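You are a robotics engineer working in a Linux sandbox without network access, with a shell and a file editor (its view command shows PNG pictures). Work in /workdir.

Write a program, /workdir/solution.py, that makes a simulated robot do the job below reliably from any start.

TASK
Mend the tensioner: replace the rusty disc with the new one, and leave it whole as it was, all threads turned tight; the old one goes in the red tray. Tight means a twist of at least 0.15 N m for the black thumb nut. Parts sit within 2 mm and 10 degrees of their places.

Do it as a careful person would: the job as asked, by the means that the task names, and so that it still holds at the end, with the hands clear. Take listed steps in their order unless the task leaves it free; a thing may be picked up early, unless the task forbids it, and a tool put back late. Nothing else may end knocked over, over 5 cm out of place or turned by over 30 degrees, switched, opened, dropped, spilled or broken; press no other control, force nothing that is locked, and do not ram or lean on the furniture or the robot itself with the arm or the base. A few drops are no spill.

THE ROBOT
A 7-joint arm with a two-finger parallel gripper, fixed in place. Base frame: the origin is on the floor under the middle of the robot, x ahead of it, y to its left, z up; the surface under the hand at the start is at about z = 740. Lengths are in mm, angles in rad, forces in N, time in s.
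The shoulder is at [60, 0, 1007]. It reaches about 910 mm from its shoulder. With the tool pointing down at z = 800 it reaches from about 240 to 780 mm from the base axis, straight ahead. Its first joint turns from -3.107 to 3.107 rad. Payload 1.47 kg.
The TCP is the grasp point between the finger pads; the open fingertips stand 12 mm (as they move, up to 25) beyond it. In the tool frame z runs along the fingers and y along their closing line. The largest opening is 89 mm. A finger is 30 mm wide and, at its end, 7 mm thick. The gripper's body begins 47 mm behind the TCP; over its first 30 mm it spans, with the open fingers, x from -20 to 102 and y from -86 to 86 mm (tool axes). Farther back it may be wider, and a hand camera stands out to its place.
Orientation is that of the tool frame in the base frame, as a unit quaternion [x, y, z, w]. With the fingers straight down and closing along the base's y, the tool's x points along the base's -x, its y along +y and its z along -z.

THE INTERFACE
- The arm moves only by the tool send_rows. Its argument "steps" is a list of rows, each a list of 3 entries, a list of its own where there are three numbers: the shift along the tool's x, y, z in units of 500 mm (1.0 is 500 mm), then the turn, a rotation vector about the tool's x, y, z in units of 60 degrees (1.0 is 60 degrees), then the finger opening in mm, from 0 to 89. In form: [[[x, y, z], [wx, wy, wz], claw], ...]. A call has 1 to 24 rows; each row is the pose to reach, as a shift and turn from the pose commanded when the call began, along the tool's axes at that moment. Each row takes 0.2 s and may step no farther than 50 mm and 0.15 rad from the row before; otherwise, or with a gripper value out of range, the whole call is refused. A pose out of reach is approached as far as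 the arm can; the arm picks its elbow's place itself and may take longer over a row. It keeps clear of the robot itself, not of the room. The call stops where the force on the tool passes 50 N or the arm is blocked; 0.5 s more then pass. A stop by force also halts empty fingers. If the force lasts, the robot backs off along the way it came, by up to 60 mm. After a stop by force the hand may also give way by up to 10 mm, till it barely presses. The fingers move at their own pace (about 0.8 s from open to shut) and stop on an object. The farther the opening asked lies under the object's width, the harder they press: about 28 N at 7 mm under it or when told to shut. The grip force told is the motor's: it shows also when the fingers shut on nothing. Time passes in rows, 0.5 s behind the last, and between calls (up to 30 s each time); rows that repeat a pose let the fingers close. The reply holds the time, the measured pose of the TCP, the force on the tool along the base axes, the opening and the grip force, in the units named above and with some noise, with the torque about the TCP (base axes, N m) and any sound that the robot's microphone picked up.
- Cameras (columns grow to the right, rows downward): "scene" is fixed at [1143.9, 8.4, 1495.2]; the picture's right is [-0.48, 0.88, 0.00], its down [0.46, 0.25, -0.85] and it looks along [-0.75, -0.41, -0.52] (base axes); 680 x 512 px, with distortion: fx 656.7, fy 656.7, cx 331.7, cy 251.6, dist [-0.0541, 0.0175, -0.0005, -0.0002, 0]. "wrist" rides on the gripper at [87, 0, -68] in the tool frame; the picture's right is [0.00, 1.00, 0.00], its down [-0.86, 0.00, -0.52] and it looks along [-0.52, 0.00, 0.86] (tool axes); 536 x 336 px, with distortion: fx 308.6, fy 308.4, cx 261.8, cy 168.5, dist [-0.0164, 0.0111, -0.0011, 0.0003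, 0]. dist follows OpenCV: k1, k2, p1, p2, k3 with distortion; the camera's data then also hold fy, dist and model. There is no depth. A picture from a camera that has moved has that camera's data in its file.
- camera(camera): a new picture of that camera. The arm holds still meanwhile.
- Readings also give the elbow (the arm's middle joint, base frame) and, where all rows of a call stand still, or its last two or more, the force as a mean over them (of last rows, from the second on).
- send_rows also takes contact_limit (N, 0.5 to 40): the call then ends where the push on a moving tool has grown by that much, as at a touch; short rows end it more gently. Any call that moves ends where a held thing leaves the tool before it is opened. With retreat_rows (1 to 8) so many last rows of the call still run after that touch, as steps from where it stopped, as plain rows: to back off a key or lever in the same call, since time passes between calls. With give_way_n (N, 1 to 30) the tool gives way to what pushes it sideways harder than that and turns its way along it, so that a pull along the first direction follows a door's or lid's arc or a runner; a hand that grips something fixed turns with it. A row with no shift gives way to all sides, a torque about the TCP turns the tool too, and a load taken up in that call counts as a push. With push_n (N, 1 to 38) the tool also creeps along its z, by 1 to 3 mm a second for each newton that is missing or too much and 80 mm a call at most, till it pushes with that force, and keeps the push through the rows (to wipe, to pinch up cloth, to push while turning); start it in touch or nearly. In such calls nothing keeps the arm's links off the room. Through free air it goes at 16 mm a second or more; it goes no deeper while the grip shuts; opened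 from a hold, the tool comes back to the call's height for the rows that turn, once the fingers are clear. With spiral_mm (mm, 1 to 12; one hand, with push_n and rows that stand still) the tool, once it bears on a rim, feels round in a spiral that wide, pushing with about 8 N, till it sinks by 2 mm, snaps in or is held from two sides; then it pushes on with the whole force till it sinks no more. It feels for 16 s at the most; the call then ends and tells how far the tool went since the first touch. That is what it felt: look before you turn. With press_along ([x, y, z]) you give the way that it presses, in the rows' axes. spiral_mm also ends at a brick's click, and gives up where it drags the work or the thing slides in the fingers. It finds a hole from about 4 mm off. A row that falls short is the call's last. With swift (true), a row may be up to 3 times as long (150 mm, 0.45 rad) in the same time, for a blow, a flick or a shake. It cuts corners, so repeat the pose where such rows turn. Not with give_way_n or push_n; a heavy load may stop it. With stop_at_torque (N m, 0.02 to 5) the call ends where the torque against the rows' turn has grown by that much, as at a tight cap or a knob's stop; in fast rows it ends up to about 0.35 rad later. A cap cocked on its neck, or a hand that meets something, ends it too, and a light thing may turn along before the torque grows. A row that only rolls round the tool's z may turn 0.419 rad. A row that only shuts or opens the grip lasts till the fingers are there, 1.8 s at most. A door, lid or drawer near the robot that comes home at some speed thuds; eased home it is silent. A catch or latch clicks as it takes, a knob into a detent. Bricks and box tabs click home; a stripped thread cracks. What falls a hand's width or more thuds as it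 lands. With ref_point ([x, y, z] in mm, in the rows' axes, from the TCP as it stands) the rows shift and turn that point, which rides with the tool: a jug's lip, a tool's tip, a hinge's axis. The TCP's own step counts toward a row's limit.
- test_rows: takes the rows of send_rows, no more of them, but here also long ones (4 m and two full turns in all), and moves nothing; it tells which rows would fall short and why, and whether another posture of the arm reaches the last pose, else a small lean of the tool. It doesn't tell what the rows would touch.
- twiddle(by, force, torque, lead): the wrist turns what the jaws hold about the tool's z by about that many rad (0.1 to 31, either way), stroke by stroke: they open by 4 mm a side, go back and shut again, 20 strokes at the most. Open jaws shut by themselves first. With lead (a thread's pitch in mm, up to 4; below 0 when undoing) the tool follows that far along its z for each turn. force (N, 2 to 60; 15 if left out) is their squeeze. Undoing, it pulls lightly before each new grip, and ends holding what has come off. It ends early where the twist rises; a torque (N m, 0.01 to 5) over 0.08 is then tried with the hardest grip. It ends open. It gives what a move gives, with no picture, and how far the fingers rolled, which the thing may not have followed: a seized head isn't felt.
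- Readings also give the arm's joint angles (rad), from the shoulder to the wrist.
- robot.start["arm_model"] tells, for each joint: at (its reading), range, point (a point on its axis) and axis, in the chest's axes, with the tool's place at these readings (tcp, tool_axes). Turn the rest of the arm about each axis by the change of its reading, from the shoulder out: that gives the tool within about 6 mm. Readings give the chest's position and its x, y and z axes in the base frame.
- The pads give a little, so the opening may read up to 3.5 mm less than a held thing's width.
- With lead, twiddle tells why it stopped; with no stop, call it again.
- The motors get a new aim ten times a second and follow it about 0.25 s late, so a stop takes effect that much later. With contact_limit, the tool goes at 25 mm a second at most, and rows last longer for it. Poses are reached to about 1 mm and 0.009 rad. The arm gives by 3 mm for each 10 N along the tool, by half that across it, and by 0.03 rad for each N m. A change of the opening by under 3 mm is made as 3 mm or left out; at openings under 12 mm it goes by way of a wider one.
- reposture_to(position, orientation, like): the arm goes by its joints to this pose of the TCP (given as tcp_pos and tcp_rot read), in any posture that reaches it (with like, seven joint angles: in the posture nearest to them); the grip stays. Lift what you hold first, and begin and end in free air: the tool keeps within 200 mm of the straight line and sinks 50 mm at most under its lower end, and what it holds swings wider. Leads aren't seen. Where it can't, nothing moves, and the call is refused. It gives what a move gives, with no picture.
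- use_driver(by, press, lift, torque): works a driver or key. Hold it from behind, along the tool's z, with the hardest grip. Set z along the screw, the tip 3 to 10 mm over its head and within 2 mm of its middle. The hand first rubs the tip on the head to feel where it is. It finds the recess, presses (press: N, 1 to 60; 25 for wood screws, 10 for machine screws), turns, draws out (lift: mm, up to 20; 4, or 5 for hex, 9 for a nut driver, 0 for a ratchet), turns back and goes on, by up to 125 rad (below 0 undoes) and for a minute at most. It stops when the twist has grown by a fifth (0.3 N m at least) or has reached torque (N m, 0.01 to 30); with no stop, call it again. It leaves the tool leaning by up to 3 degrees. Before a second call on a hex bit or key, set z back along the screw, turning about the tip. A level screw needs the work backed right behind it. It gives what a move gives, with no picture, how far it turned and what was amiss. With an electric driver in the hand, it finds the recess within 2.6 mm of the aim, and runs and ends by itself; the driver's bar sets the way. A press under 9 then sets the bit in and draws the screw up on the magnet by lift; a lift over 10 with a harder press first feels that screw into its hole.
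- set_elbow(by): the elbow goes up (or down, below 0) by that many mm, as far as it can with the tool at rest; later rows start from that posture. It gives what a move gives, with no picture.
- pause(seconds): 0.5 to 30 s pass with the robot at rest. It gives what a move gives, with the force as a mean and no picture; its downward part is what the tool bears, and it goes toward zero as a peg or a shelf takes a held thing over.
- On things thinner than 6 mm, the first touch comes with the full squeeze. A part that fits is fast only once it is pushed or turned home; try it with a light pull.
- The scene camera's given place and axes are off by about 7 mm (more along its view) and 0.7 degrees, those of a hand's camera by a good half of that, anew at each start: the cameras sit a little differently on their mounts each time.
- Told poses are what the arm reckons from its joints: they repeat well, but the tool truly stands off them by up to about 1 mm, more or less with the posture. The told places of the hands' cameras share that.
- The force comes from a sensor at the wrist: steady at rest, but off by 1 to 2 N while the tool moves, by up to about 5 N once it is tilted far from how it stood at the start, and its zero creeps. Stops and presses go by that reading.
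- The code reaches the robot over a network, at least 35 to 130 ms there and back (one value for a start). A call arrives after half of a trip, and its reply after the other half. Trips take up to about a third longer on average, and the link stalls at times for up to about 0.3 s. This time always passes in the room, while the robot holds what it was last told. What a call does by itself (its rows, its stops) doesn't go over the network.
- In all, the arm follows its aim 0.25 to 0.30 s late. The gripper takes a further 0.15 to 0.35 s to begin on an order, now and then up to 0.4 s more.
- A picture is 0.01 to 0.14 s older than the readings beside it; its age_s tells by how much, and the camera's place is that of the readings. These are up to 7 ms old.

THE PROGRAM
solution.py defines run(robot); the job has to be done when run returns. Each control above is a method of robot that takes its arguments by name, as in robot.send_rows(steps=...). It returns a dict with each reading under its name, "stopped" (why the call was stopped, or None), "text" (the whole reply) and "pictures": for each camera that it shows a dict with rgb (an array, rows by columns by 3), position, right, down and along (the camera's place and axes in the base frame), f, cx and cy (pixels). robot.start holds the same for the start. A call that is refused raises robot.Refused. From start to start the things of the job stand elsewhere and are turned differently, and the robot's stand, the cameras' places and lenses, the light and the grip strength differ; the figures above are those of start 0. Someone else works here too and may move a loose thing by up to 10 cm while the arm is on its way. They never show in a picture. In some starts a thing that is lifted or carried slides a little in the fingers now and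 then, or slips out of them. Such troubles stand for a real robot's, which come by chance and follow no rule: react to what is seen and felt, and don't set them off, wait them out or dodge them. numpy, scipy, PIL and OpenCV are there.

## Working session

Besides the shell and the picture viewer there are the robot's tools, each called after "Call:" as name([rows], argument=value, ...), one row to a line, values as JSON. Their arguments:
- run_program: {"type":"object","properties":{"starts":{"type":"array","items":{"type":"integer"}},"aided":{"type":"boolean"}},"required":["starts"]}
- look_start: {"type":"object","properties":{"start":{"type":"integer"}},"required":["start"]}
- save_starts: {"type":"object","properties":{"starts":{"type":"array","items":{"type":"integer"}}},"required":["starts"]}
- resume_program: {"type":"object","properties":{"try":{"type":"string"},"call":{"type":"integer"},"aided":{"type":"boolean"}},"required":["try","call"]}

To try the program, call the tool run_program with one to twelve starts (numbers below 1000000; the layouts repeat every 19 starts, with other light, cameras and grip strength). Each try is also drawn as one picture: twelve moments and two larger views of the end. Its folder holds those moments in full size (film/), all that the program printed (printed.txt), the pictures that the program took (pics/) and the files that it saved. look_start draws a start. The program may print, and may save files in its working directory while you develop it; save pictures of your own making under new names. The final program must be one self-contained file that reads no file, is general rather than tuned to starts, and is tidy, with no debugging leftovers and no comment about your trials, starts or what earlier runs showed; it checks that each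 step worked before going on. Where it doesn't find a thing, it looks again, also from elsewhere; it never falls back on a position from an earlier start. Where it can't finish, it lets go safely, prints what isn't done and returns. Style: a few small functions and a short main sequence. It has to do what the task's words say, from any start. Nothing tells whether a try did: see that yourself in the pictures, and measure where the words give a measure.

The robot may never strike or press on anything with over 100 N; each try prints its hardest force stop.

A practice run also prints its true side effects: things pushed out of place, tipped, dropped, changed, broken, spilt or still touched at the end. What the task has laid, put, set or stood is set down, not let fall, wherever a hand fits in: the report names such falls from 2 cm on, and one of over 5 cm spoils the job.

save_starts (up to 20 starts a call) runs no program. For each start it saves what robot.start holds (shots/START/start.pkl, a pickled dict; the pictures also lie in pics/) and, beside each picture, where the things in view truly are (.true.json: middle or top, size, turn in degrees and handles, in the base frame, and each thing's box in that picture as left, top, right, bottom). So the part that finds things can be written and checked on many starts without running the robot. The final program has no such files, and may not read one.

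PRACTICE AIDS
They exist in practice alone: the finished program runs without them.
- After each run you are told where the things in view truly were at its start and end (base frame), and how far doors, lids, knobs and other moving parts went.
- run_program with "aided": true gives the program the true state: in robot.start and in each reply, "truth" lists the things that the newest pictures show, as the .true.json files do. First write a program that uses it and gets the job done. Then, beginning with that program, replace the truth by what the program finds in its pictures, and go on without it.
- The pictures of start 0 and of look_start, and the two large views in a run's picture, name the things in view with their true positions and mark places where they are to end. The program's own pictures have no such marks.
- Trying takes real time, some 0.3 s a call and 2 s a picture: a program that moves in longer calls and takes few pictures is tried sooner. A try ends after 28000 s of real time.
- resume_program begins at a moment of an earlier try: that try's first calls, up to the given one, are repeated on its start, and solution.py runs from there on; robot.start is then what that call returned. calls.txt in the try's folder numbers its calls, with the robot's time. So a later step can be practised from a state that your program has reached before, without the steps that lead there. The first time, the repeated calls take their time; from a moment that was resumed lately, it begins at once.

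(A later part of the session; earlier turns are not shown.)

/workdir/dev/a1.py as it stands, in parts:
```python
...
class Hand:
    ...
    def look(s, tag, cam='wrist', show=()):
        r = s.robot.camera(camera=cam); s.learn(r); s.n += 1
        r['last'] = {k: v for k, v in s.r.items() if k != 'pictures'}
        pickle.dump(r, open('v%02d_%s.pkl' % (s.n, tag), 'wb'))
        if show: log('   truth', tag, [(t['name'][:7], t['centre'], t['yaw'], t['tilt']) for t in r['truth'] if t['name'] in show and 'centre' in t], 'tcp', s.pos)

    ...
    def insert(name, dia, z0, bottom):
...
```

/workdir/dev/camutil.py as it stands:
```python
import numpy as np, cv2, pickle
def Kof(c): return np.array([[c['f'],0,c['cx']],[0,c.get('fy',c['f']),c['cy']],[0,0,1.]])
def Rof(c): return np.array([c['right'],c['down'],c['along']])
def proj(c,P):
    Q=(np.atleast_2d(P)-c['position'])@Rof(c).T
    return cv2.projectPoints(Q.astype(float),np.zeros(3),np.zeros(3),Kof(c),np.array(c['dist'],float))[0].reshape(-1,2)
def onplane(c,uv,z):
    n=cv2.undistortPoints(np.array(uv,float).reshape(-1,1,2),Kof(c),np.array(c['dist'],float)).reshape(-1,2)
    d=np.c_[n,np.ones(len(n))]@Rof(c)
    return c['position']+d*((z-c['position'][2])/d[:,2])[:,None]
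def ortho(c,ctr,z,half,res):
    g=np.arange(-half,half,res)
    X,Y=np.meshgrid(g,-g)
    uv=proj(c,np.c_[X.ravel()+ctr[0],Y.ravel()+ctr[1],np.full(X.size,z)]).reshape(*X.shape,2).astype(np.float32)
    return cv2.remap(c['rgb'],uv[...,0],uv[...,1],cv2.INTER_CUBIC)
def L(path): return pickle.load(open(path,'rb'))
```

```bash
cd /workdir && for s in 2 7 11 17; do echo == $s; grep -E "^screw|tight|regrip|!!" runs/009_start$s/log.txt | tail -14 | cut -c1-200; done; for s in 9 10; do echo == $s; tail -12 runs/009_start$s/log.txt | cut -c1-260; done
```

```text
== 2
screw t 316.3 p [476.1 395.5 857.8] e [ 0.1 -0.5  0.1] F [ 1.4 -1.6  0.2] Tz 0.04 w 25.5 ff 26.0 j [ 1.2  0.5 -0.5  2.1] 
screw t 327.3 p [476.  395.8 856.9] e [ 0.  -0.2 -0.1] F [ 0.7 -2.4  0.2] Tz 0.03 w 26.1 ff 25.6 j [ 1.2  0.5 -0.5  2.1] 
screw t 335.2 p [475.7 396.8 857.1] e [0. 0. 0.] F [ 0.2  1.3 -0.1] Tz -0.09 w 26.1 ff 25.9 j [ 0.7  0.5  0.1 -1.2] stopped in row 6: the torque grew by the amount asked; the commanded pose is now the
   truth tight [('green s', [476.0, 396.0, 791.0], -139.0, 0), ('black t', [476.0, 396.0, 837.0], 61.0, 0)] tcp [475.7 396.8 857.1]
regrip t 339.2 p [476.1 396.1 857.4] e [ 0.4 -0.7  0.3] F [-0.6 -0.6  0.2] Tz 0.0 w 26.1 ff 25.0 j [ 0.5  0.5  0.3 -2.1] 
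tighten False t 340.4 p [476.1 396.1 857.4] e [0. 0. 0.] F [ 0.3 -0.4  0.1] Tz -0.1 w 26.1 ff 25.0 j [ 0.5  0.5  0.3 -2. ] stopped in row 3: the torque grew by the amount asked; the commanded pose is 
   truth tight [('green s', [476.0, 396.0, 791.0], -139.0, 0), ('black t', [476.0, 396.0, 837.0], 57.0, 0)] tcp [476.1 396.1 857.4]
regrip t 344.6 p [475.9 395.7 857.7] e [-0.2 -0.4  0.3] F [-0.  -0.6  0.2] Tz 0.04 w 26.1 ff 26.2 j [ 0.4  0.5  0.5 -3. ] 
tighten False t 345.9 p [475.9 395.8 857.7] e [0. 0. 0.] F [ 0.3 -0.6  0.3] Tz -0.15 w 26.1 ff 25.6 j [ 0.4  0.5  0.4 -2.9] stopped in row 3: the torque grew by the amount asked; the commanded pose is
   truth tight [('green s', [476.0, 396.0, 791.0], -139.0, 0), ('black t', [476.0, 396.0, 837.0], 51.0, 0)] tcp [475.9 395.8 857.7]
   !! out of reach, approached as far as the arm can: row 3 (row 3: joint 7 at its end (1 is at the shoulder); short by 0.0 mm and 0.262 rad)
regrip t 350.8 p [475.9 395.5 858.1] e [ 0.  -0.3  0.4] F [-1.  -0.2  0.1] Tz 0.04 w 25.5 ff 25.7 j [-0.2  1.5  1.8 -3.1] 
tighten False t 352.8 p [475.8 395.6 858. ] e [0. 0. 0.] F [-0.3 -0.1  0.3] Tz -0.19 w 25.5 ff 25.0 j [-0.2  1.5  1.8 -2.9] stopped in row 4: the torque grew by the amount asked; the commanded pose is
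   truth tight [('green s', [476.0, 396.0, 791.0], -139.0, 0), ('black t', [476.0, 396.0, 837.0], 42.0, 0)] tcp [475.8 395.6 858. ]
== 7
screw t 296.8 p [622.3 146.  857.3] e [-0.7  0.   0.1] F [-0.4 -0.4 -0.3] Tz -0.03 w 25.9 ff 27.5 j [ 0.6  0.5 -0.4  2.1] 
screw t 307.6 p [622.4 146.  856.5] e [-0.6  0.   0. ] F [-0.5 -0.5 -0.2] Tz 0.02 w 25.7 ff 27.9 j [ 0.6  0.5 -0.4  2.1] 
screw t 315.2 p [622.3 146.5 856.9] e [0. 0. 0.] F [ 0.1 -0.3 -0.2] Tz -0.15 w 25.9 ff 27.6 j [ 0.1  0.5  0.1 -1.1] stopped in row 7: the torque grew by the amount asked; the commanded pose is now the
   truth tight [('green s', [623.0, 146.0, 791.0], -104.0, 0), ('black t', [623.0, 146.0, 837.0], 96.0, 0)] tcp [622.3 146.5 856.9]
regrip t 319.1 p [622.2 146.1 856.8] e [-0.1 -0.4 -0.1] F [-0.6 -0.5 -0.2] Tz 0.01 w 25.7 ff 27.6 j [-0.   0.5  0.3 -2.1] 
tighten False t 320.3 p [622.2 146.1 856.8] e [0. 0. 0.] F [-1.4 -0.7  0.6] Tz -0.12 w 25.7 ff 27.5 j [-0.   0.5  0.3 -2. ] stopped in row 3: the torque grew by the amount asked; the commanded pose is
   truth tight [('green s', [623.0, 146.0, 791.0], -104.0, 0), ('black t', [623.0, 146.0, 837.0], 93.0, 0)] tcp [622.2 146.1 856.8]
regrip t 324.6 p [622.3 146.2 856.9] e [0.1 0.1 0.1] F [ 0.  -0.2 -0.5] Tz 0.06 w 25.7 ff 27.9 j [-0.2  0.5  0.5 -2.9] 
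tighten False t 325.9 p [622.3 146.2 856.9] e [0. 0. 0.] F [-0.2  0.8 -0.3] Tz -0.11 w 25.7 ff 28.0 j [-0.1  0.5  0.5 -2.8] stopped in row 3: the torque grew by the amount asked; the commanded pose is
   truth tight [('green s', [623.0, 146.0, 791.0], -104.0, 0), ('black t', [623.0, 146.0, 837.0], 87.0, 0)] tcp [622.3 146.2 856.9]
   !! out of reach, approached as far as the arm can: row 3 (row 3: joint 7 at its end (1 is at the shoulder); short by 0.0 mm and 0.279 rad)
regrip t 330.1 p [622.4 146.6 857.5] e [0.1 0.4 0.6] F [-0.1  0.  -0.4] Tz 0.01 w 25.9 ff 27.8 j [-0.7  1.4  1.7 -3.1] 
tighten False t 331.5 p [622.4 146.6 857.5] e [0. 0. 0.] F [-0.7  0.3 -0.2] Tz -0.12 w 25.9 ff 27.3 j [-0.7  1.4  1.7 -2.9] stopped in row 3: the torque grew by the amount asked; the commanded pose is
   truth tight [('green s', [623.0, 146.0, 791.0], -104.0, 0), ('black t', [623.0, 146.0, 837.0], 80.0, 0)] tcp [622.4 146.6 857.5]
== 11
screw t 276.6 p [475.3 314.6 859.1] e [ 0.3 -1.4  0.1] F [ 0.9 -1.7  0.1] Tz -0.02 w 25.5 ff 27.6 j [ 0.7  0.3 -0.1  2.3] 
screw t 285.3 p [475.5 315.5 858.7] e [ 0.5 -0.5  0.4] F [-0.5  0.5 -0.5] Tz 0.03 w 26.0 ff 28.3 j [ 0.7  0.3 -0.1  2.3] 
screw t 296.0 p [475.2 315.1 857.5] e [ 0.2 -0.9 -0.1] F [ 1.6 -1.7  0.1] Tz 0.02 w 26.0 ff 28.1 j [ 0.7  0.3 -0.1  2.3] 
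screw t 303.4 p [475.6 315.3 857.7] e [0. 0. 0.] F [-1.2 -0.6  1.1] Tz -0.07 w 25.5 ff 27.1 j [ 0.3  0.3  0.4 -1.2] stopped in row 6: the torque grew by the amount asked; the commanded pose is now the
   truth tight [('green s', [475.0, 316.0, 791.0], -123.0, 0), ('black t', [475.0, 316.0, 837.0], 84.0, 0)] tcp [475.6 315.3 857.7]
regrip t 307.2 p [475.8 315.3 857.9] e [0.2 0.  0.2] F [ 0.3  0.5 -0.1] Tz -0.04 w 26.0 ff 27.8 j [ 0.1  0.3  0.5 -2.1] 
tighten False t 310.4 p [475.4 315.5 857.9] e [0. 0. 0.] F [ 1.1  2.3 -0.3] Tz -0.1 w 25.5 ff 28.0 j [ 0.2  0.3  0.5 -1.8] stopped in row 7: the torque grew by the amount asked; the commanded pose is 
   truth tight [('green s', [475.0, 316.0, 791.0], -123.0, 0), ('black t', [475.0, 316.0, 837.0], 67.0, 0)] tcp [475.4 315.5 857.9]
regrip t 314.1 p [475.5 315.4 858. ] e [ 0.1 -0.1  0.1] F [ 0.2  0.6 -0.3] Tz 0.0 w 26.0 ff 27.0 j [ 0.   0.4  0.7 -2.8] 
tighten False t 317.9 p [475.8 315.5 858. ] e [0. 0. 0.] F [ 0.4  0.9 -0.2] Tz -0.12 w 25.5 ff 28.0 j [ 0.1  0.4  0.6 -2.4] stopped in row 7: the torque grew by the amount asked; the commanded pose is
   truth tight [('green s', [475.0, 316.0, 791.0], -123.0, 0), ('black t', [475.0, 316.0, 837.0], 55.0, 0)] tcp [475.8 315.5 858. ]
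regrip t 322.5 p [475.4 316.2 857.6] e [-0.4  0.7 -0.4] F [ 0.9  0.2 -0.1] Tz -0.02 w 25.5 ff 28.1 j [-0.4  0.8  1.3 -3.1] 
tighten False t 323.6 p [475.8 316.3 857.6] e [0. 0. 0.] F [ 0.6 -0.7  0.7] Tz -0.2 w 26.0 ff 27.1 j [-0.4  0.8  1.3 -3. ] stopped in row 3: the torque grew by the amount asked; the commanded pose is 
   truth tight [('green s', [475.0, 316.0, 791.0], -123.0, 0), ('black t', [475.0, 316.0, 837.0], 55.0, 0)] tcp [475.8 316.3 857.6]
== 17
screw t 305.0 p [411.7 356.3 862. ] e [-0.3  0.3  1.1] F [-1.   2.3  0. ] Tz 0.0 w 26.0 ff 27.8 j [0.7 0.2 0.1 2.3] 
screw t 315.8 p [411.9 356.1 860.9] e [-0.1  0.1  0.8] F [ 0.  -0.1 -0.1] Tz -0.01 w 26.0 ff 26.9 j [0.8 0.2 0.  2.3] 
screw t 323.0 p [411.9 356.2 861.7] e [0. 0. 0.] F [-0.2 -0.3  0.9] Tz -0.06 w 25.5 ff 28.1 j [ 0.3  0.3  0.5 -1.2] stopped in row 6: the torque grew by the amount asked; the commanded pose is now the
   truth tight [('green s', [412.0, 356.0, 791.0], -86.0, 0), ('black t', [412.0, 356.0, 837.0], -143.0, 0)] tcp [411.9 356.2 861.7]
regrip t 326.7 p [411.4 355.9 862. ] e [-0.5 -0.3  0.3] F [-0.4 -1.2  0.3] Tz 0.06 w 26.0 ff 27.2 j [ 0.2  0.3  0.6 -2.2] 
tighten False t 329.6 p [411.5 356.1 862. ] e [0. 0. 0.] F [0.2 0.1 0. ] Tz -0.08 w 26.0 ff 26.4 j [ 0.2  0.3  0.6 -1.9] stopped in row 6: the torque grew by the amount asked; the commanded pose is no
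   truth tight [('green s', [412.0, 356.0, 791.0], -86.0, 0), ('black t', [412.0, 356.0, 837.0], -158.0, 0)] tcp [411.5 356.1 862. ]
regrip t 333.3 p [412.  355.9 862.4] e [ 0.5 -0.2  0.4] F [ 0.4 -0.6  0.1] Tz 0.0 w 26.0 ff 28.0 j [ 0.1  0.3  0.7 -2.9] 
tighten False t 334.6 p [412.1 355.9 862.3] e [0. 0. 0.] F [ 0.6 -0.1  0. ] Tz -0.18 w 26.0 ff 27.8 j [ 0.1  0.3  0.7 -2.8] stopped in row 3: the torque grew by the amount asked; the commanded pose is
   truth tight [('green s', [412.0, 356.0, 791.0], -86.0, 0), ('black t', [412.0, 356.0, 837.0], -164.0, 0)] tcp [412.1 355.9 862.3]
   !! out of reach, approached as far as the arm can: row 3 (row 3: joint 7 at its end (1 is at the shoulder); short by 1.0 mm and 0.07 rad)
regrip t 339.9 p [412.1 355.9 861.5] e [ 0.   0.  -0.8] F [1.8 0.4 0. ] Tz 0.01 w 26.0 ff 27.3 j [-0.3  1.7  1.9 -3.1] 
tighten False t 341.7 p [412.  356.  861.4] e [0. 0. 0.] F [0.4 0.  0.2] Tz -0.15 w 25.5 ff 27.7 j [-0.3  1.7  1.9 -2.9] stopped in row 5: the torque grew by the amount asked; the commanded pose is no
   truth tight [('green s', [412.0, 356.0, 791.0], -86.0, 0), ('black t', [412.0, 356.0, 837.0], -165.0, 0)] tcp [412.  356.  861.4]
== 9
above t 164.7 p [511.5 368.8 866.6] e [0.1 0.  0.4] F [0.  0.2 0.5] Tz -0.01 w 28.0 ff 28.4 j [ 0.7  0.4 -0.  -0. ] 
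down t 168.1 p [511.8 368.6 818.9] e [ 0.4 -0.2  1.7] F [0.9 0.4 1.2] Tz 0.01 w 28.0 ff 27.6 j [ 0.7  0.5 -0.  -0.1] 
   truth seated [('disc', [514.0, 371.0, 800.0], 95.0, 1), ('disc', [407.0, 287.0, 742.0], -89.0, 180)] tcp [511.8 368.6 818.9]
   truth repick [('disc', [514.0, 371.0, 800.0], 95.0, 0), ('disc', [407.0, 287.0, 742.0], -89.0, 180)] tcp [405.7 287.7 820.5]
at upper t 177.4 p [405.6 287.7 766. ] e [-0.4  0.7  0.3] F [-0.2  0.1  0.1] Tz 0.0 w 37.5 ff 0.0 j [ 0.4  0.3  0.3 -2.2] 
grip t 179.3 p [405.8 287.3 766.2] e [-0.2  0.3  0.5] F [-0.4  0.1  0.6] Tz 0.0 w 27.5 ff 27.9 j [ 0.4  0.3  0.3 -2.2] 
   !! stopped in row 4: the held thing left the tool; the commanded pose is now the measured one
   stop t 180.9 p [406.  286.7 892.1] e [0. 0. 0.] F [ 0.2 -0.1 -0.1] Tz 0.0 w 16.8 ff 0.0 j [ 0.3  0.   0.4 -2.3] stopped in row 4: the held thing left the tool; the commanded pose is now the measured one
LOST upper t 180.9 p [406.  286.7 892.1] e [0. 0. 0.] F [ 0.2 -0.1 -0.1] Tz 0.0 w 16.8 ff 0.0 j [ 0.3  0.   0.4 -2.3] stopped in row 4: the held thing left the tool; the commanded pose is now the measured one
   truth lost [('disc', [514.0, 371.0, 800.0], 95.0, 0), ('disc', [429.0, 371.0, 742.0], -71.0, 180)] tcp [406.  286.7 892.1]
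   truth lost [('disc', [514.0, 371.0, 800.0], 95.0, 0), ('disc', [429.0, 371.0, 742.0], -71.0, 180)] tcp [406.  286.7 892.1]
   truth lostscene [('disc', [514.0, 371.0, 800.0], 95.0, 0), ('disc', [429.0, 371.0, 742.0], -71.0, 180)] tcp [406.  286.7 892.1]
== 10
down t 136.0 p [531.1 273.2 766.4] e [0.1 0.2 0. ] F [ 0.5 -0.1  0. ] Tz 0.01 w 22.1 ff 28.1 j [ 0.5  0.5  0.  -2.3] stopped in row 6: the force on the tool changed by as much as was asked; the commanded pos
   truth down [('brass p', [531.0, 274.0, 744.0], -82.0, 0)] tcp [531.1 273.2 766.4]
   truth stud [('green s', [639.0, 301.0, 791.0], -84.0, 0)] tcp [639.1 301.  890. ]
at upper t 141.7 p [639.5 300.7 827.4] e [ 0.5 -0.3 -0.3] F [ 0.2  0.  -0.2] Tz 0.0 w 38.4 ff 0.0 j [ 0.5  0.8  0.  -2.3] 
grip t 143.2 p [639.5 301.1 828.4] e [0.5 0.1 0.7] F [ 0.2 -0.3 -0. ] Tz 0.0 w 27.5 ff 26.4 j [ 0.5  0.8  0.  -2.3] 
   !! stopped in row 5: the held thing left the tool; the commanded pose is now the measured one
   stop t 144.9 p [639.3 301.3 885.9] e [0. 0. 0.] F [ 0.2 -0.1 -0.6] Tz 0.0 w 17.3 ff 0.1 j [ 0.4  0.7  0.  -2.3] stopped in row 5: the held thing left the tool; the commanded pose is now the measured one
lift t 144.9 p [639.3 301.3 885.9] e [0. 0. 0.] F [ 0.2 -0.1 -0.6] Tz 0.0 w 17.3 ff 0.1 j [ 0.4  0.7  0.  -2.3] stopped in row 5: the held thing left the tool; the commanded pose is now the measured one
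LOST upper t 144.9 p [639.3 301.3 885.9] e [0. 0. 0.] F [ 0.2 -0.1 -0.6] Tz 0.0 w 17.3 ff 0.1 j [ 0.4  0.7  0.  -2.3] stopped in row 5: the held thing left the tool; the commanded pose is now the measured one
   truth lost [('disc', [661.0, 426.0, 760.0], 80.0, 0), ('disc', [615.0, 233.0, 742.0], -81.0, 180)] tcp [639.3 301.3 885.9]
   truth lost [('disc', [661.0, 426.0, 760.0], 80.0, 0), ('disc', [615.0, 233.0, 742.0], -81.0, 180)] tcp [639.3 301.3 885.9]
   truth lostscene [('disc', [661.0, 426.0, 760.0], 80.0, 0), ('disc', [615.0, 233.0, 742.0], -81.0, 180)] tcp [639.3 301.3 885.9]
```

```bash
cd /workdir && for s in 1 3 6 8 16 9; do echo == $s; grep -E "truth (down|repick|lost|seated|overstud|lift)" runs/009_start$s/log.txt | sed 's/   truth //' | cut -c1-230 | tail -n +8; done
```

```text
== 1
down [('disc', [599.0, 466.0, 760.0], 87.0, 0), ('disc', [365.0, 242.0, 742.0], -64.0, 180)] tcp [364.6 241.9 766.1]
lift [('rusty d', [473.0, 326.0, 865.0], -64.0, 1)] tcp [472.6 326.3 885.2]
lift [('disc', [599.0, 465.0, 865.0], 87.0, 1), ('disc', [365.0, 242.0, 742.0], -64.0, 180)] tcp [597.4 464.5 885.4]
overstud [('green s', [473.0, 326.0, 791.0], -64.0, 0), ('disc', [472.0, 326.0, 868.0], 87.0, 1), ('disc', [365.0, 242.0, 742.0], -64.0, 180)] tcp [471.  325.1 888.5]
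seated [('disc', [474.0, 326.0, 800.0], 87.0, 1), ('disc', [365.0, 242.0, 742.0], -64.0, 180)] tcp [472.1 325.4 820.1]
repick [('disc', [473.0, 326.0, 800.0], 87.0, 0), ('disc', [365.0, 242.0, 742.0], -64.0, 180)] tcp [363.9 242.5 819.9]
lift [('disc', [473.0, 326.0, 800.0], 87.0, 0), ('disc', [365.0, 242.0, 869.0], -64.0, 180)] tcp [364.1 242.3 891.8]
overstud [('green s', [473.0, 326.0, 791.0], -64.0, 0), ('disc', [473.0, 326.0, 800.0], 87.0, 0), ('disc', [473.0, 325.0, 869.0], -64.0, 180)] tcp [472.1 325.9 892.5]
seated [('disc', [473.0, 326.0, 800.0], 87.0, 0), ('disc', [474.0, 325.0, 804.0], -64.0, 180)] tcp [473.2 325.9 827.4]
repick [('brass p', [365.0, 298.0, 744.0], -59.0, 0)] tcp [364.2 298.2 819.5]
lift [('brass p', [365.0, 298.0, 870.0], -59.0, 0)] tcp [364.4 298.  891.8]
overstud [('green s', [473.0, 326.0, 791.0], -64.0, 0), ('brass p', [473.0, 325.0, 871.0], -65.0, 0)] tcp [472.8 325.7 893.4]
seated [('brass p', [473.0, 326.0, 810.0], -65.0, 0)] tcp [472.6 326.2 832.3]
repick [('cone sp', [366.0, 353.0, 748.0], -54.0, 0)] tcp [364.4 354.2 819.4]
lift [('cone sp', [366.0, 354.0, 875.0], -54.0, 1)] tcp [364.3 354.2 892. ]
overstud [('green s', [473.0, 326.0, 791.0], -64.0, 0), ('cone sp', [474.0, 326.0, 875.0], -65.0, 0)] tcp [472.4 326.4 892.8]
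seated [('cone sp', [474.0, 326.0, 822.0], -65.0, 0)] tcp [472.9 326.5 840.1]
repick [('black t', [381.0, 420.0, 747.0], 163.0, 1)] tcp [364.6 410.3 820.5]
lost [('black t', [434.0, 450.0, 747.0], 164.0, 0)] tcp [364.4 410.1 892.1]
lost [('black t', [434.0, 450.0, 747.0], 164.0, 0)] tcp [364.5 410.1 892. ]
lostscene [('black t', [434.0, 450.0, 747.0], 164.0, 0)] tcp [364.5 410.1 892. ]
== 3
down [('disc', [677.0, 439.0, 760.0], 94.0, 0), ('disc', [547.0, 233.0, 742.0], -105.0, 180)] tcp [547.6 233.1 765.9]
lift [('rusty d', [655.0, 317.0, 865.0], -103.0, 1)] tcp [655.  316.4 885. ]
lift [('disc', [677.0, 439.0, 867.0], 94.0, 1), ('disc', [547.0, 233.0, 742.0], -105.0, 180)] tcp [673.  436.2 885.9]
overstud [('green s', [655.0, 317.0, 791.0], -103.0, 0), ('disc', [655.0, 318.0, 869.0], 94.0, 1), ('disc', [547.0, 233.0, 742.0], -105.0, 180)] tcp [651.2 314.4 887.7]
seated [('disc', [655.0, 317.0, 800.0], 94.0, 1), ('disc', [547.0, 233.0, 742.0], -105.0, 180)] tcp [651.1 313.7 818.6]
repick [('disc', [655.0, 317.0, 800.0], 94.0, 0), ('disc', [498.0, 239.0, 742.0], -107.0, 180)] tcp [547.2 232.5 820.6]
lost [('disc', [655.0, 317.0, 800.0], 94.0, 0), ('disc', [486.0, 241.0, 742.0], -107.0, 180)] tcp [546.7 232.6 891.6]
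lost [('disc', [655.0, 317.0, 800.0], 94.0, 0), ('disc', [486.0, 241.0, 742.0], -107.0, 180)] tcp [547.1 232.9 892. ]
lostscene [('disc', [655.0, 317.0, 800.0], 94.0, 0), ('disc', [486.0, 241.0, 742.0], -107.0, 180)] tcp [547.1 232.9 892. ]
== 6
down [('disc', [464.0, 428.0, 760.0], 100.0, 0), ('disc', [449.0, 198.0, 742.0], -141.0, 180)] tcp [448.3 197.9 765.1]
lift [('rusty d', [556.0, 282.0, 865.0], -139.0, 1)] tcp [556.  282.1 885.3]
lift [('disc', [464.0, 428.0, 866.0], 100.0, 1), ('disc', [449.0, 198.0, 742.0], -141.0, 180)] tcp [463.2 427.2 884.3]
overstud [('green s', [556.0, 282.0, 791.0], -138.0, 0), ('disc', [556.0, 283.0, 868.0], 100.0, 1), ('disc', [449.0, 198.0, 742.0], -141.0, 180)] tcp [555.8 282.7 887.7]
seated [('disc', [556.0, 282.0, 800.0], 100.0, 1), ('disc', [449.0, 198.0, 742.0], -141.0, 180)] tcp [556.2 282.1 819.5]
repick [('disc', [556.0, 282.0, 800.0], 100.0, 0), ('disc', [449.0, 198.0, 742.0], -141.0, 180)] tcp [448.9 197.9 820.6]
lift [('disc', [556.0, 282.0, 800.0], 100.0, 0), ('disc', [448.0, 198.0, 869.0], -141.0, 180)] tcp [447.8 197.5 892. ]
overstud [('green s', [556.0, 282.0, 791.0], -138.0, 0), ('disc', [556.0, 282.0, 800.0], 100.0, 0), ('disc', [556.0, 282.0, 869.0], -139.0, 180)] tcp [556. 282. 892.]
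seated [('disc', [557.0, 282.0, 800.0], 100.0, 0), ('disc', [556.0, 282.0, 804.0], -139.0, 180)] tcp [556.3 282.1 826.9]
repick [('brass p', [449.0, 254.0, 744.0], -135.0, 0)] tcp [448.2 254.1 819.3]
lift [('brass p', [448.0, 254.0, 871.0], -135.0, 0)] tcp [447.  253.4 891.7]
overstud [('green s', [556.0, 282.0, 791.0], -138.0, 0), ('brass p', [557.0, 282.0, 871.0], -138.0, 0)] tcp [556.  281.7 892.6]
seated [('brass p', [557.0, 282.0, 810.0], -138.0, 0)] tcp [556.2 282.  831.8]
repick [('cone sp', [449.0, 311.0, 748.0], -129.0, 0)] tcp [447.5 309.5 820.2]
lift [('cone sp', [449.0, 310.0, 874.0], -129.0, 0)] tcp [447.4 309.6 892.2]
overstud [('green s', [556.0, 282.0, 791.0], -138.0, 0), ('cone sp', [557.0, 282.0, 875.0], -138.0, 0)] tcp [556.5 281.5 893.3]
seated [('cone sp', [557.0, 282.0, 847.0], -137.0, 1)] tcp [555.9 281.8 865.4]
repick [('black t', [448.0, 367.0, 747.0], 88.0, 0)] tcp [448.  366.5 820.7]
lost [('black t', [382.0, 351.0, 747.0], 96.0, 0)] tcp [447.  365.4 892.2]
lost [('black t', [382.0, 351.0, 747.0], 96.0, 0)] tcp [447.4 365.7 892.3]
lostscene [('black t', [382.0, 351.0, 747.0], 96.0, 0)] tcp [447.4 365.7 892.3]
== 8
down [('disc', [580.0, 421.0, 760.0], 99.0, 0), ('disc', [379.0, 169.0, 742.0], -123.0, 180)] tcp [379.5 168.4 765.9]
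lift [('rusty d', [487.0, 252.0, 865.0], -119.0, 1)] tcp [487.7 251.5 884.6]
lift [('disc', [579.0, 422.0, 864.0], 99.0, 0), ('disc', [379.0, 169.0, 742.0], -123.0, 180)] tcp [579.1 420.8 884.1]
overstud [('green s', [488.0, 253.0, 791.0], -120.0, 0), ('disc', [487.0, 253.0, 869.0], 99.0, 0), ('disc', [379.0, 169.0, 742.0], -123.0, 180)] tcp [487.1 252.2 889.3]
seated [('disc', [488.0, 253.0, 800.0], 99.0, 0), ('disc', [379.0, 169.0, 742.0], -123.0, 180)] tcp [488.6 252.5 820.2]
repick [('disc', [488.0, 253.0, 800.0], 99.0, 0), ('disc', [379.0, 169.0, 742.0], -123.0, 180)] tcp [380.3 168.8 820. ]
lost [('disc', [488.0, 253.0, 800.0], 99.0, 0), ('disc', [384.0, 69.0, 742.0], -126.0, 180)] tcp [379.6 168.1 892. ]
lost [('disc', [488.0, 253.0, 800.0], 99.0, 0), ('disc', [384.0, 69.0, 742.0], -126.0, 180)] tcp [379.9 168.2 891.9]
lostscene [('disc', [488.0, 253.0, 800.0], 99.0, 0), ('disc', [384.0, 69.0, 742.0], -126.0, 180)] tcp [379.9 168.2 891.9]
== 16
down [('disc', [388.0, -473.0, 760.0], 0.0, 0), ('disc', [111.0, -361.0, 742.0], 128.0, 180)] tcp [ 111.3 -360.   766.3]
lift [('rusty d', [195.0, -469.0, 865.0], 135.0, 1)] tcp [ 194.9 -467.7  884.5]
lift [('disc', [388.0, -474.0, 865.0], 0.0, 1), ('disc', [111.0, -361.0, 742.0], 128.0, 180)] tcp [ 387.6 -472.4  884.2]
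overstud [('green s', [195.0, -468.0, 791.0], 135.0, 0), ('disc', [195.0, -468.0, 869.0], 0.0, 1), ('disc', [111.0, -361.0, 742.0], 128.0, 180)] tcp [ 195.6 -467.3  888.8]
seated [('disc', [195.0, -468.0, 800.0], 0.0, 1), ('disc', [111.0, -361.0, 742.0], 128.0, 180)] tcp [ 195.4 -468.   819.7]
repick [('disc', [195.0, -468.0, 800.0], 0.0, 0), ('disc', [111.0, -361.0, 742.0], 128.0, 180)] tcp [ 111.1 -360.5  820.6]
lost [('disc', [195.0, -468.0, 800.0], 0.0, 0), ('disc', [115.0, -364.0, 742.0], 129.0, 180)] tcp [ 111.3 -359.8  892. ]
lost [('disc', [195.0, -468.0, 800.0], 0.0, 0), ('disc', [115.0, -364.0, 742.0], 129.0, 180)] tcp [ 111.1 -360.3  892.8]
lostscene [('disc', [195.0, -468.0, 800.0], 0.0, 0), ('disc', [115.0, -364.0, 742.0], 129.0, 180)] tcp [ 111.1 -360.3  892.8]
== 9
down [('disc', [614.0, 476.0, 760.0], 95.0, 0), ('disc', [407.0, 287.0, 742.0], -89.0, 180)] tcp [405.9 287.1 765.7]
lift [('rusty d', [515.0, 371.0, 866.0], -90.0, 1)] tcp [513.6 370.8 885.5]
lift [('disc', [613.0, 477.0, 867.0], 95.0, 1), ('disc', [407.0, 287.0, 742.0], -89.0, 180)] tcp [610.9 474.  885.4]
overstud [('green s', [514.0, 371.0, 791.0], -89.0, 0), ('disc', [513.0, 371.0, 870.0], 95.0, 1), ('disc', [407.0, 287.0, 742.0], -89.0, 180)] tcp [510.9 368.1 888.5]
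seated [('disc', [514.0, 371.0, 800.0], 95.0, 1), ('disc', [407.0, 287.0, 742.0], -89.0, 180)] tcp [511.8 368.6 818.9]
repick [('disc', [514.0, 371.0, 800.0], 95.0, 0), ('disc', [407.0, 287.0, 742.0], -89.0, 180)] tcp [405.7 287.7 820.5]
lost [('disc', [514.0, 371.0, 800.0], 95.0, 0), ('disc', [429.0, 371.0, 742.0], -71.0, 180)] tcp [406.  286.7 892.1]
lost [('disc', [514.0, 371.0, 800.0], 95.0, 0), ('disc', [429.0, 371.0, 742.0], -71.0, 180)] tcp [406.  286.7 892.1]
lostscene [('disc', [514.0, 371.0, 800.0], 95.0, 0), ('disc', [429.0, 371.0, 742.0], -71.0, 180)] tcp [406.  286.7 892.1]
```

```bash
cd /workdir && for s in 16; do echo == $s; tail -11 runs/009_start$s/log.txt | cut -c1-240; done; echo; grep -n -B8 -A3 "847.0" runs/009_start6/log.txt | cut -c1-200; echo; for s in 3 8 1; do tail -10 runs/009_start$s/log.txt | head -6 | cut -c1-200; done; cat runs/009_start9/printed.txt; tail -5 runs/009_start9/calls.txt | cut -c1-300
```

```text
== 16
above t 175.8 p [ 194.9 -468.   866.7] e [-0.1  0.   0. ] F [ 0.2 -0.3  0. ] Tz 0.0 w 28.1 ff 28.0 j [-1.1  0.2 -0.2 -0.4] 
   stop t 179.2 p [ 195.4 -468.   819.7] e [0.4 0.  0. ] F [0.2 0.1 0.8] Tz -0.01 w 28.1 ff 27.8 j [-1.2  0.3 -0.1 -0.4] stopped in row 14: the force on the tool changed by as much as was asked; the commanded po
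down t 179.2 p [ 195.4 -468.   819.7] e [0.4 0.  0. ] F [0.2 0.1 0.8] Tz -0.01 w 28.1 ff 27.8 j [-1.2  0.3 -0.1 -0.4] stopped in row 14: the force on the tool changed by as much as was asked; the commanded po
   truth seated [('disc', [195.0, -468.0, 800.0], 0.0, 1), ('disc', [111.0, -361.0, 742.0], 128.0, 180)] tcp [ 195.4 -468.   819.7]
   truth repick [('disc', [195.0, -468.0, 800.0], 0.0, 0), ('disc', [111.0, -361.0, 742.0], 128.0, 180)] tcp [ 111.1 -360.5  820.6]
at upper t 189.2 p [ 111.4 -359.9  767.5] e [0.4 0.1 1.2] F [0.1 0.  0.1] Tz -0.01 w 37.6 ff 0.1 j [-1.4  0.1 -0.1 -2.3] 
grip t 190.7 p [ 111.2 -361.   769.2] e [ 0.2 -1.   2.9] F [-0.2  0.4  2.6] Tz 0.0 w 16.8 ff 0.0 j [-1.4  0.1 -0.1 -2.3] 
LOST upper t 192.1 p [ 111.3 -359.8  892. ] e [0.3 0.2 0. ] F [ 0.2  0.  -0.3] Tz -0.02 w 16.8 ff 0.1 j [-1.3 -0.3 -0.1 -2.3] 
   truth lost [('disc', [195.0, -468.0, 800.0], 0.0, 0), ('disc', [115.0, -364.0, 742.0], 129.0, 180)] tcp [ 111.3 -359.8  892. ]
   truth lost [('disc', [195.0, -468.0, 800.0], 0.0, 0), ('disc', [115.0, -364.0, 742.0], 129.0, 180)] tcp [ 111.1 -360.3  892.8]
   truth lostscene [('disc', [195.0, -468.0, 800.0], 0.0, 0), ('disc', [115.0, -364.0, 742.0], 129.0, 180)] tcp [ 111.1 -360.3  892.8]

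87-   stop t 226.5 p [555.8 281.7 865.6] e [-0.2 -0.3  0. ] F [-0.3  0.   0.2] Tz 0.0 w 19.1 ff 26.6 j [ 0.3  0.4  0.2 -2.2] stopped in row 3: the force on the tool changed by as much as was asked; th
88-down t 226.5 p [555.8 281.7 865.6] e [-0.2 -0.3  0. ] F [-0.3  0.   0.2] Tz 0.0 w 19.1 ff 26.6 j [ 0.3  0.4  0.2 -2.2] stopped in row 3: the force on the tool changed by as much as was asked; the c
89-   stop t 227.7 p [555.8 281.8 865.5] e [-0.2 -0.2  0. ] F [-0.2 -0.1  0.1] Tz 0.01 w 19.1 ff 26.8 j [ 0.3  0.4  0.2 -2.2] stopped in row 3: the force on the tool changed by as much as was asked; t
90-down t 227.7 p [555.8 281.8 865.5] e [-0.2 -0.2  0. ] F [-0.2 -0.1  0.1] Tz 0.01 w 19.1 ff 26.8 j [ 0.3  0.4  0.2 -2.2] stopped in row 3: the force on the tool changed by as much as was asked; the 
91-   stop t 228.8 p [555.9 281.8 865.4] e [-0.1 -0.2  0. ] F [ 0.   0.  -0.2] Tz 0.01 w 19.1 ff 26.5 j [ 0.3  0.4  0.2 -2.2] stopped in row 3: the force on the tool changed by as much as was asked; t
92-down t 228.8 p [555.9 281.8 865.4] e [-0.1 -0.2  0. ] F [ 0.   0.  -0.2] Tz 0.01 w 19.1 ff 26.5 j [ 0.3  0.4  0.2 -2.2] stopped in row 3: the force on the tool changed by as much as was asked; the 
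93-   stop t 230.0 p [555.9 281.8 865.4] e [-0.1 -0.2  0. ] F [-0.5  0.   0.2] Tz 0.01 w 19.1 ff 26.8 j [ 0.3  0.4  0.2 -2.2] stopped in row 2: the force on the tool changed by as much as was asked; t
94-down t 230.0 p [555.9 281.8 865.4] e [-0.1 -0.2  0. ] F [-0.5  0.   0.2] Tz 0.01 w 19.1 ff 26.8 j [ 0.3  0.4  0.2 -2.2] stopped in row 2: the force on the tool changed by as much as was asked; the 
95:   truth seated [('cone sp', [557.0, 282.0, 847.0], -137.0, 1)] tcp [555.9 281.8 865.4]
96-   truth repick [('black t', [448.0, 367.0, 747.0], 88.0, 0)] tcp [448.  366.5 820.7]
97-at black thumb nut t 236.1 p [447.3 366.2 765.2] e [-0.7  0.2  0.1] F [-0.1  0.3 -0.3] Tz 0.01 w 35.2 ff 0.0 j [ 0.5  0.5  0.3 -2.1] 
98-grip t 237.3 p [447.2 366.  765.1] e [-0.8  0.   0. ] F [-0.1  0.  -0.1] Tz 0.02 w 15.2 ff 0.1 j [ 0.5  0.5  0.3 -2.1] 

above t 181.8 p [651.  313.4 866.3] e [ 0.3 -0.6 -0.1] F [-0.3  0.8  0.9] Tz -0.04 w 27.5 ff 27.8 j [ 0.7  0.6 -0.3 -0.3] 
down t 185.3 p [651.1 313.7 818.6] e [ 0.4 -0.3  1.2] F [-0.4  0.9  2.3] Tz -0.03 w 27.5 ff 27.6 j [ 0.7  0.7 -0.2 -0.3] 
   truth seated [('disc', [655.0, 317.0, 800.0], 94.0, 1), ('disc', [547.0, 233.0, 742.0], -105.0, 180)] tcp [651.1 313.7 818.6]
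   truth repick [('disc', [655.0, 317.0, 800.0], 94.0, 0), ('disc', [498.0, 239.0, 742.0], -107.0, 180)] tcp [547.2 232.5 820.6]
at upper t 194.8 p [547.4 233.3 765.9] e [0.4 0.3 0. ] F [-0.2  0.1  0. ] Tz 0.0 w 37.6 ff 0.1 j [ 0.4  0.5  0.1 -2.3] 
grip t 196.1 p [547.2 233.2 765.8] e [ 0.2  0.2 -0.1] F [-0.2  0.1 -0. ] Tz 0.0 w 16.8 ff 0.2 j [ 0.4  0.5  0.1 -2.3] 
above t 167.0 p [488.2 252.2 867.6] e [0.2 0.2 0.4] F [ 0.3 -0.1  0.5] Tz 0.01 w 27.6 ff 26.7 j [ 0.4  0.2  0.2 -0.1] 
down t 170.4 p [488.6 252.5 820.2] e [0.6 0.5 2. ] F [-0.7 -0.3  4.2] Tz 0.0 w 27.6 ff 27.0 j [ 0.4  0.3  0.2 -0.1] 
   truth seated [('disc', [488.0, 253.0, 800.0], 99.0, 0), ('disc', [379.0, 169.0, 742.0], -123.0, 180)] tcp [488.6 252.5 820.2]
   truth repick [('disc', [488.0, 253.0, 800.0], 99.0, 0), ('disc', [379.0, 169.0, 742.0], -123.0, 180)] tcp [380.3 168.8 820. ]
at upper t 179.1 p [379.7 168.5 765.5] e [-0.3  0.5 -0.4] F [0.3 0.3 0.3] Tz 0.01 w 37.7 ff 0.0 j [ 0.2  0.1  0.3 -2.2] 
grip t 180.4 p [379.7 168.5 765.7] e [-0.3  0.5 -0.2] F [0.2 0.1 0.4] Tz 0.0 w 16.8 ff 0.0 j [ 0.2  0.1  0.3 -2.2] 
   stop t 223.1 p [472.9 326.5 840.1] e [-0.1  0.5  0. ] F [ 0.4 -0.1  1. ] Tz 0.0 w 19.2 ff 27.1 j [ 0.3  0.4  0.4 -2.2] stopped in row 10: the force on the tool changed by as much as was asked; the 
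down t 223.1 p [472.9 326.5 840.1] e [-0.1  0.5  0. ] F [ 0.4 -0.1  1. ] Tz 0.0 w 19.2 ff 27.1 j [ 0.3  0.4  0.4 -2.2] stopped in row 10: the force on the tool changed by as much as was asked; the com
   truth seated [('cone sp', [474.0, 326.0, 822.0], -65.0, 0)] tcp [472.9 326.5 840.1]
   truth repick [('black t', [381.0, 420.0, 747.0], 163.0, 1)] tcp [364.6 410.3 820.5]
at black thumb nut t 229.1 p [364.5 410.1 766.5] e [-0.5  0.1  0. ] F [ 0.2 -0.1  0.4] Tz 0.0 w 35.1 ff 0.1 j [ 0.5  0.5  0.4 -2.1] 
grip t 230.3 p [364.4 410.  766.4] e [-0.6  0.  -0.1] F [ 0.3 -0.2  0.5] Tz 0.0 w 15.1 ff 0.1 j [ 0.5  0.5  0.4 -2.1] 
lost
142 183.5 s pause
143 183.6 s camera
144 183.6 s camera
145 184.4 s send_rows
146 184.4 s camera
```

```bash
cd /workdir && cat > dev/mont.py <<'E'
import sys, numpy as np, cv2
sys.path.insert(0,'/workdir/dev')
from camutil import *
def mont(imgs, cols, out, scale=1):
    h=max(i.shape[0] for i in imgs); w=max(i.shape[1] for i in imgs)
    rows=(len(imgs)+cols-1)//cols
    M=np.zeros((rows*h,cols*w,3),np.uint8)
    for k,i in enumerate(imgs):
        if i.ndim==2: i=np.dstack([i]*3)
        M[k//cols*h:k//cols*h+i.shape[0],k%cols*w:k%cols*w+i.shape[1]]=i
    if scale!=1: M=cv2.resize(M,None,fx=scale,fy=scale,interpolation=cv2.INTER_CUBIC if scale>1 else cv2.INTER_AREA)
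    cv2.imwrite(out,M[...,::-1])
def lab(i,t):
    i=np.ascontiguousarray(i.copy()); cv2.putText(i,t,(4,14),0,.45,(255,255,0),1); return i
if __name__=='__main__':
    ims=[]
    for p in sys.argv[3:]:
        r=L(p); c=list(r['pictures'].values())[-1]; ims.append(lab(c['rgb'],p.replace('runs/','')))
    mont(ims,int(sys.argv[2]),sys.argv[1])
E
python dev/mont.py /tmp/m.png 3 runs/009_start7/v0{1,2,3,4,5,6,7,8,9}_*.pkl runs/009_start7/v1{0,3,7}_*.pkl
```

```text
(no output)
```

View /tmp/m.png

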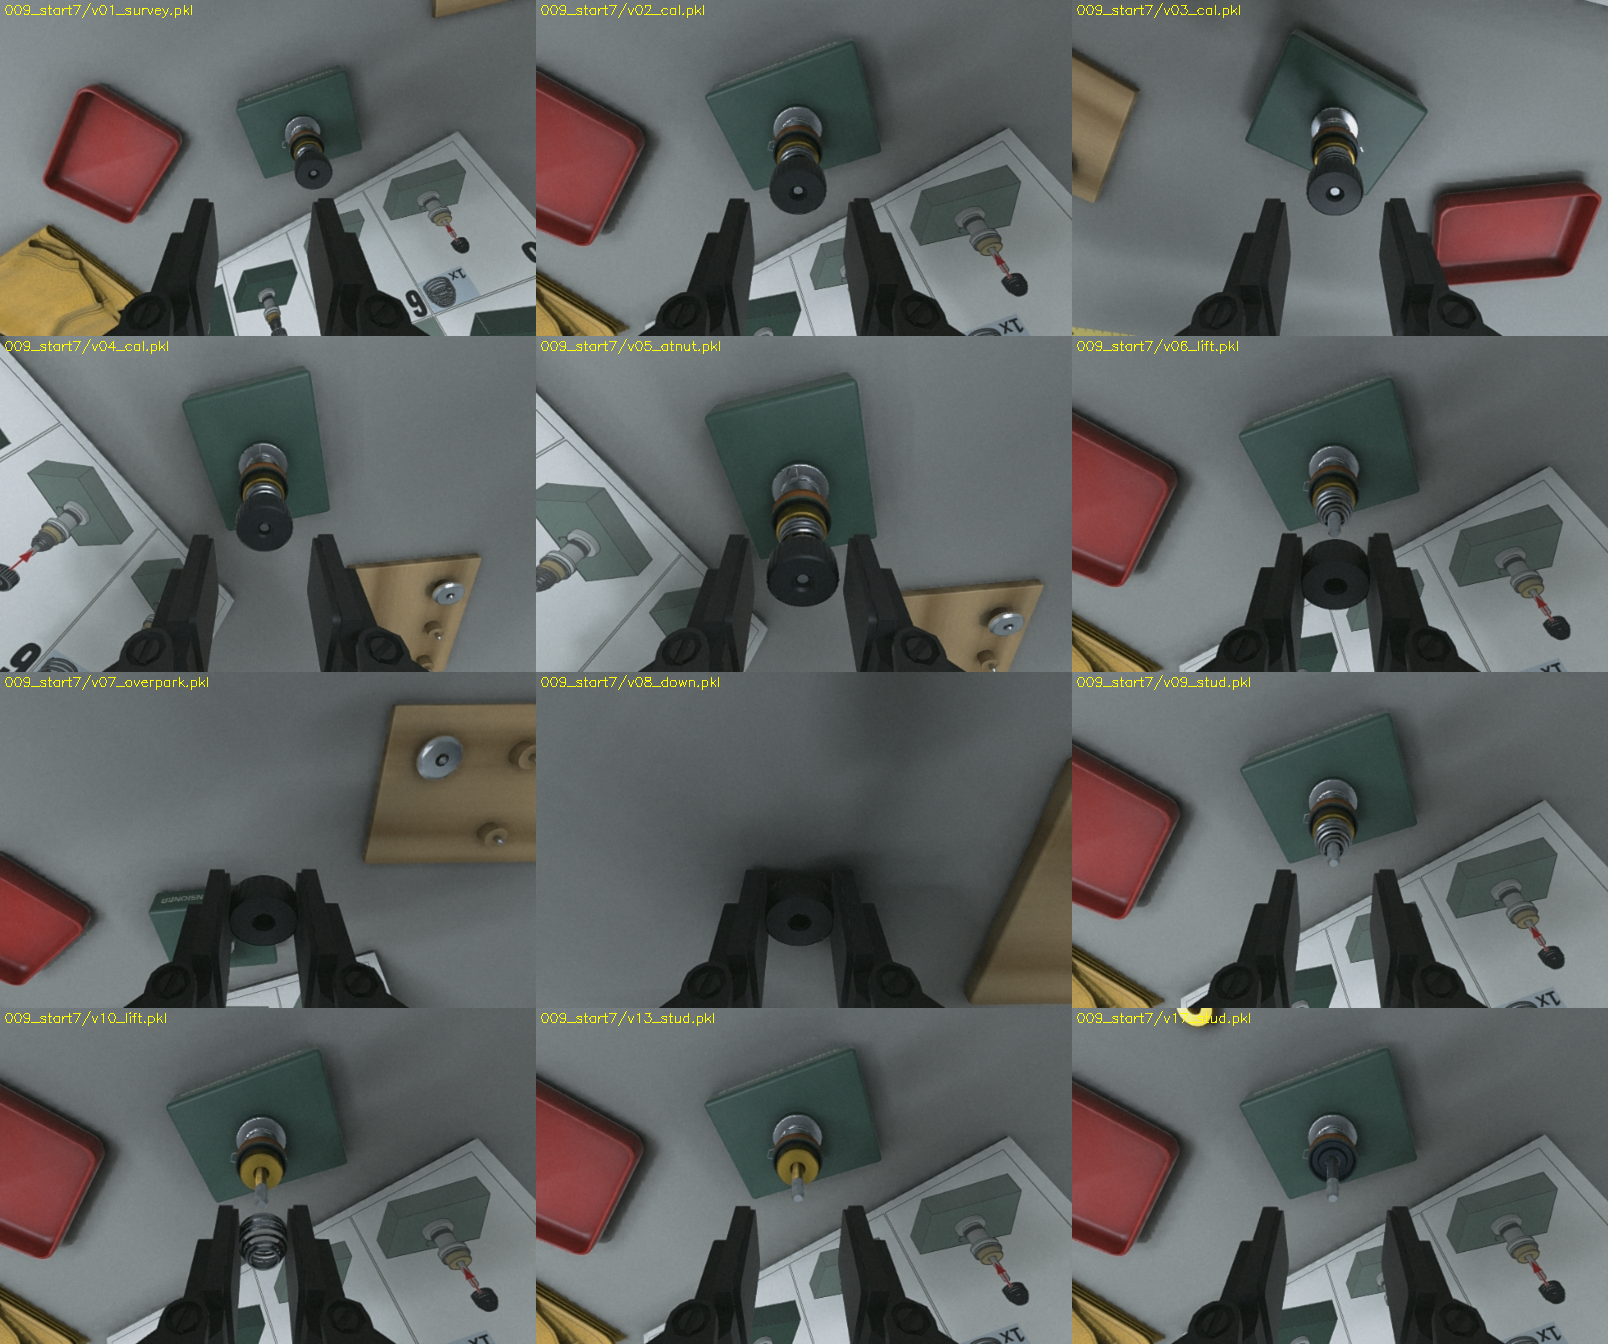

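```bash
cd /workdir && python dev/mont.py /tmp/m.png 3 runs/009_start7/v{21,23,24,25,26,27,28,30,32,34,38,42}_*.pkl
```

```text
(no output)
```

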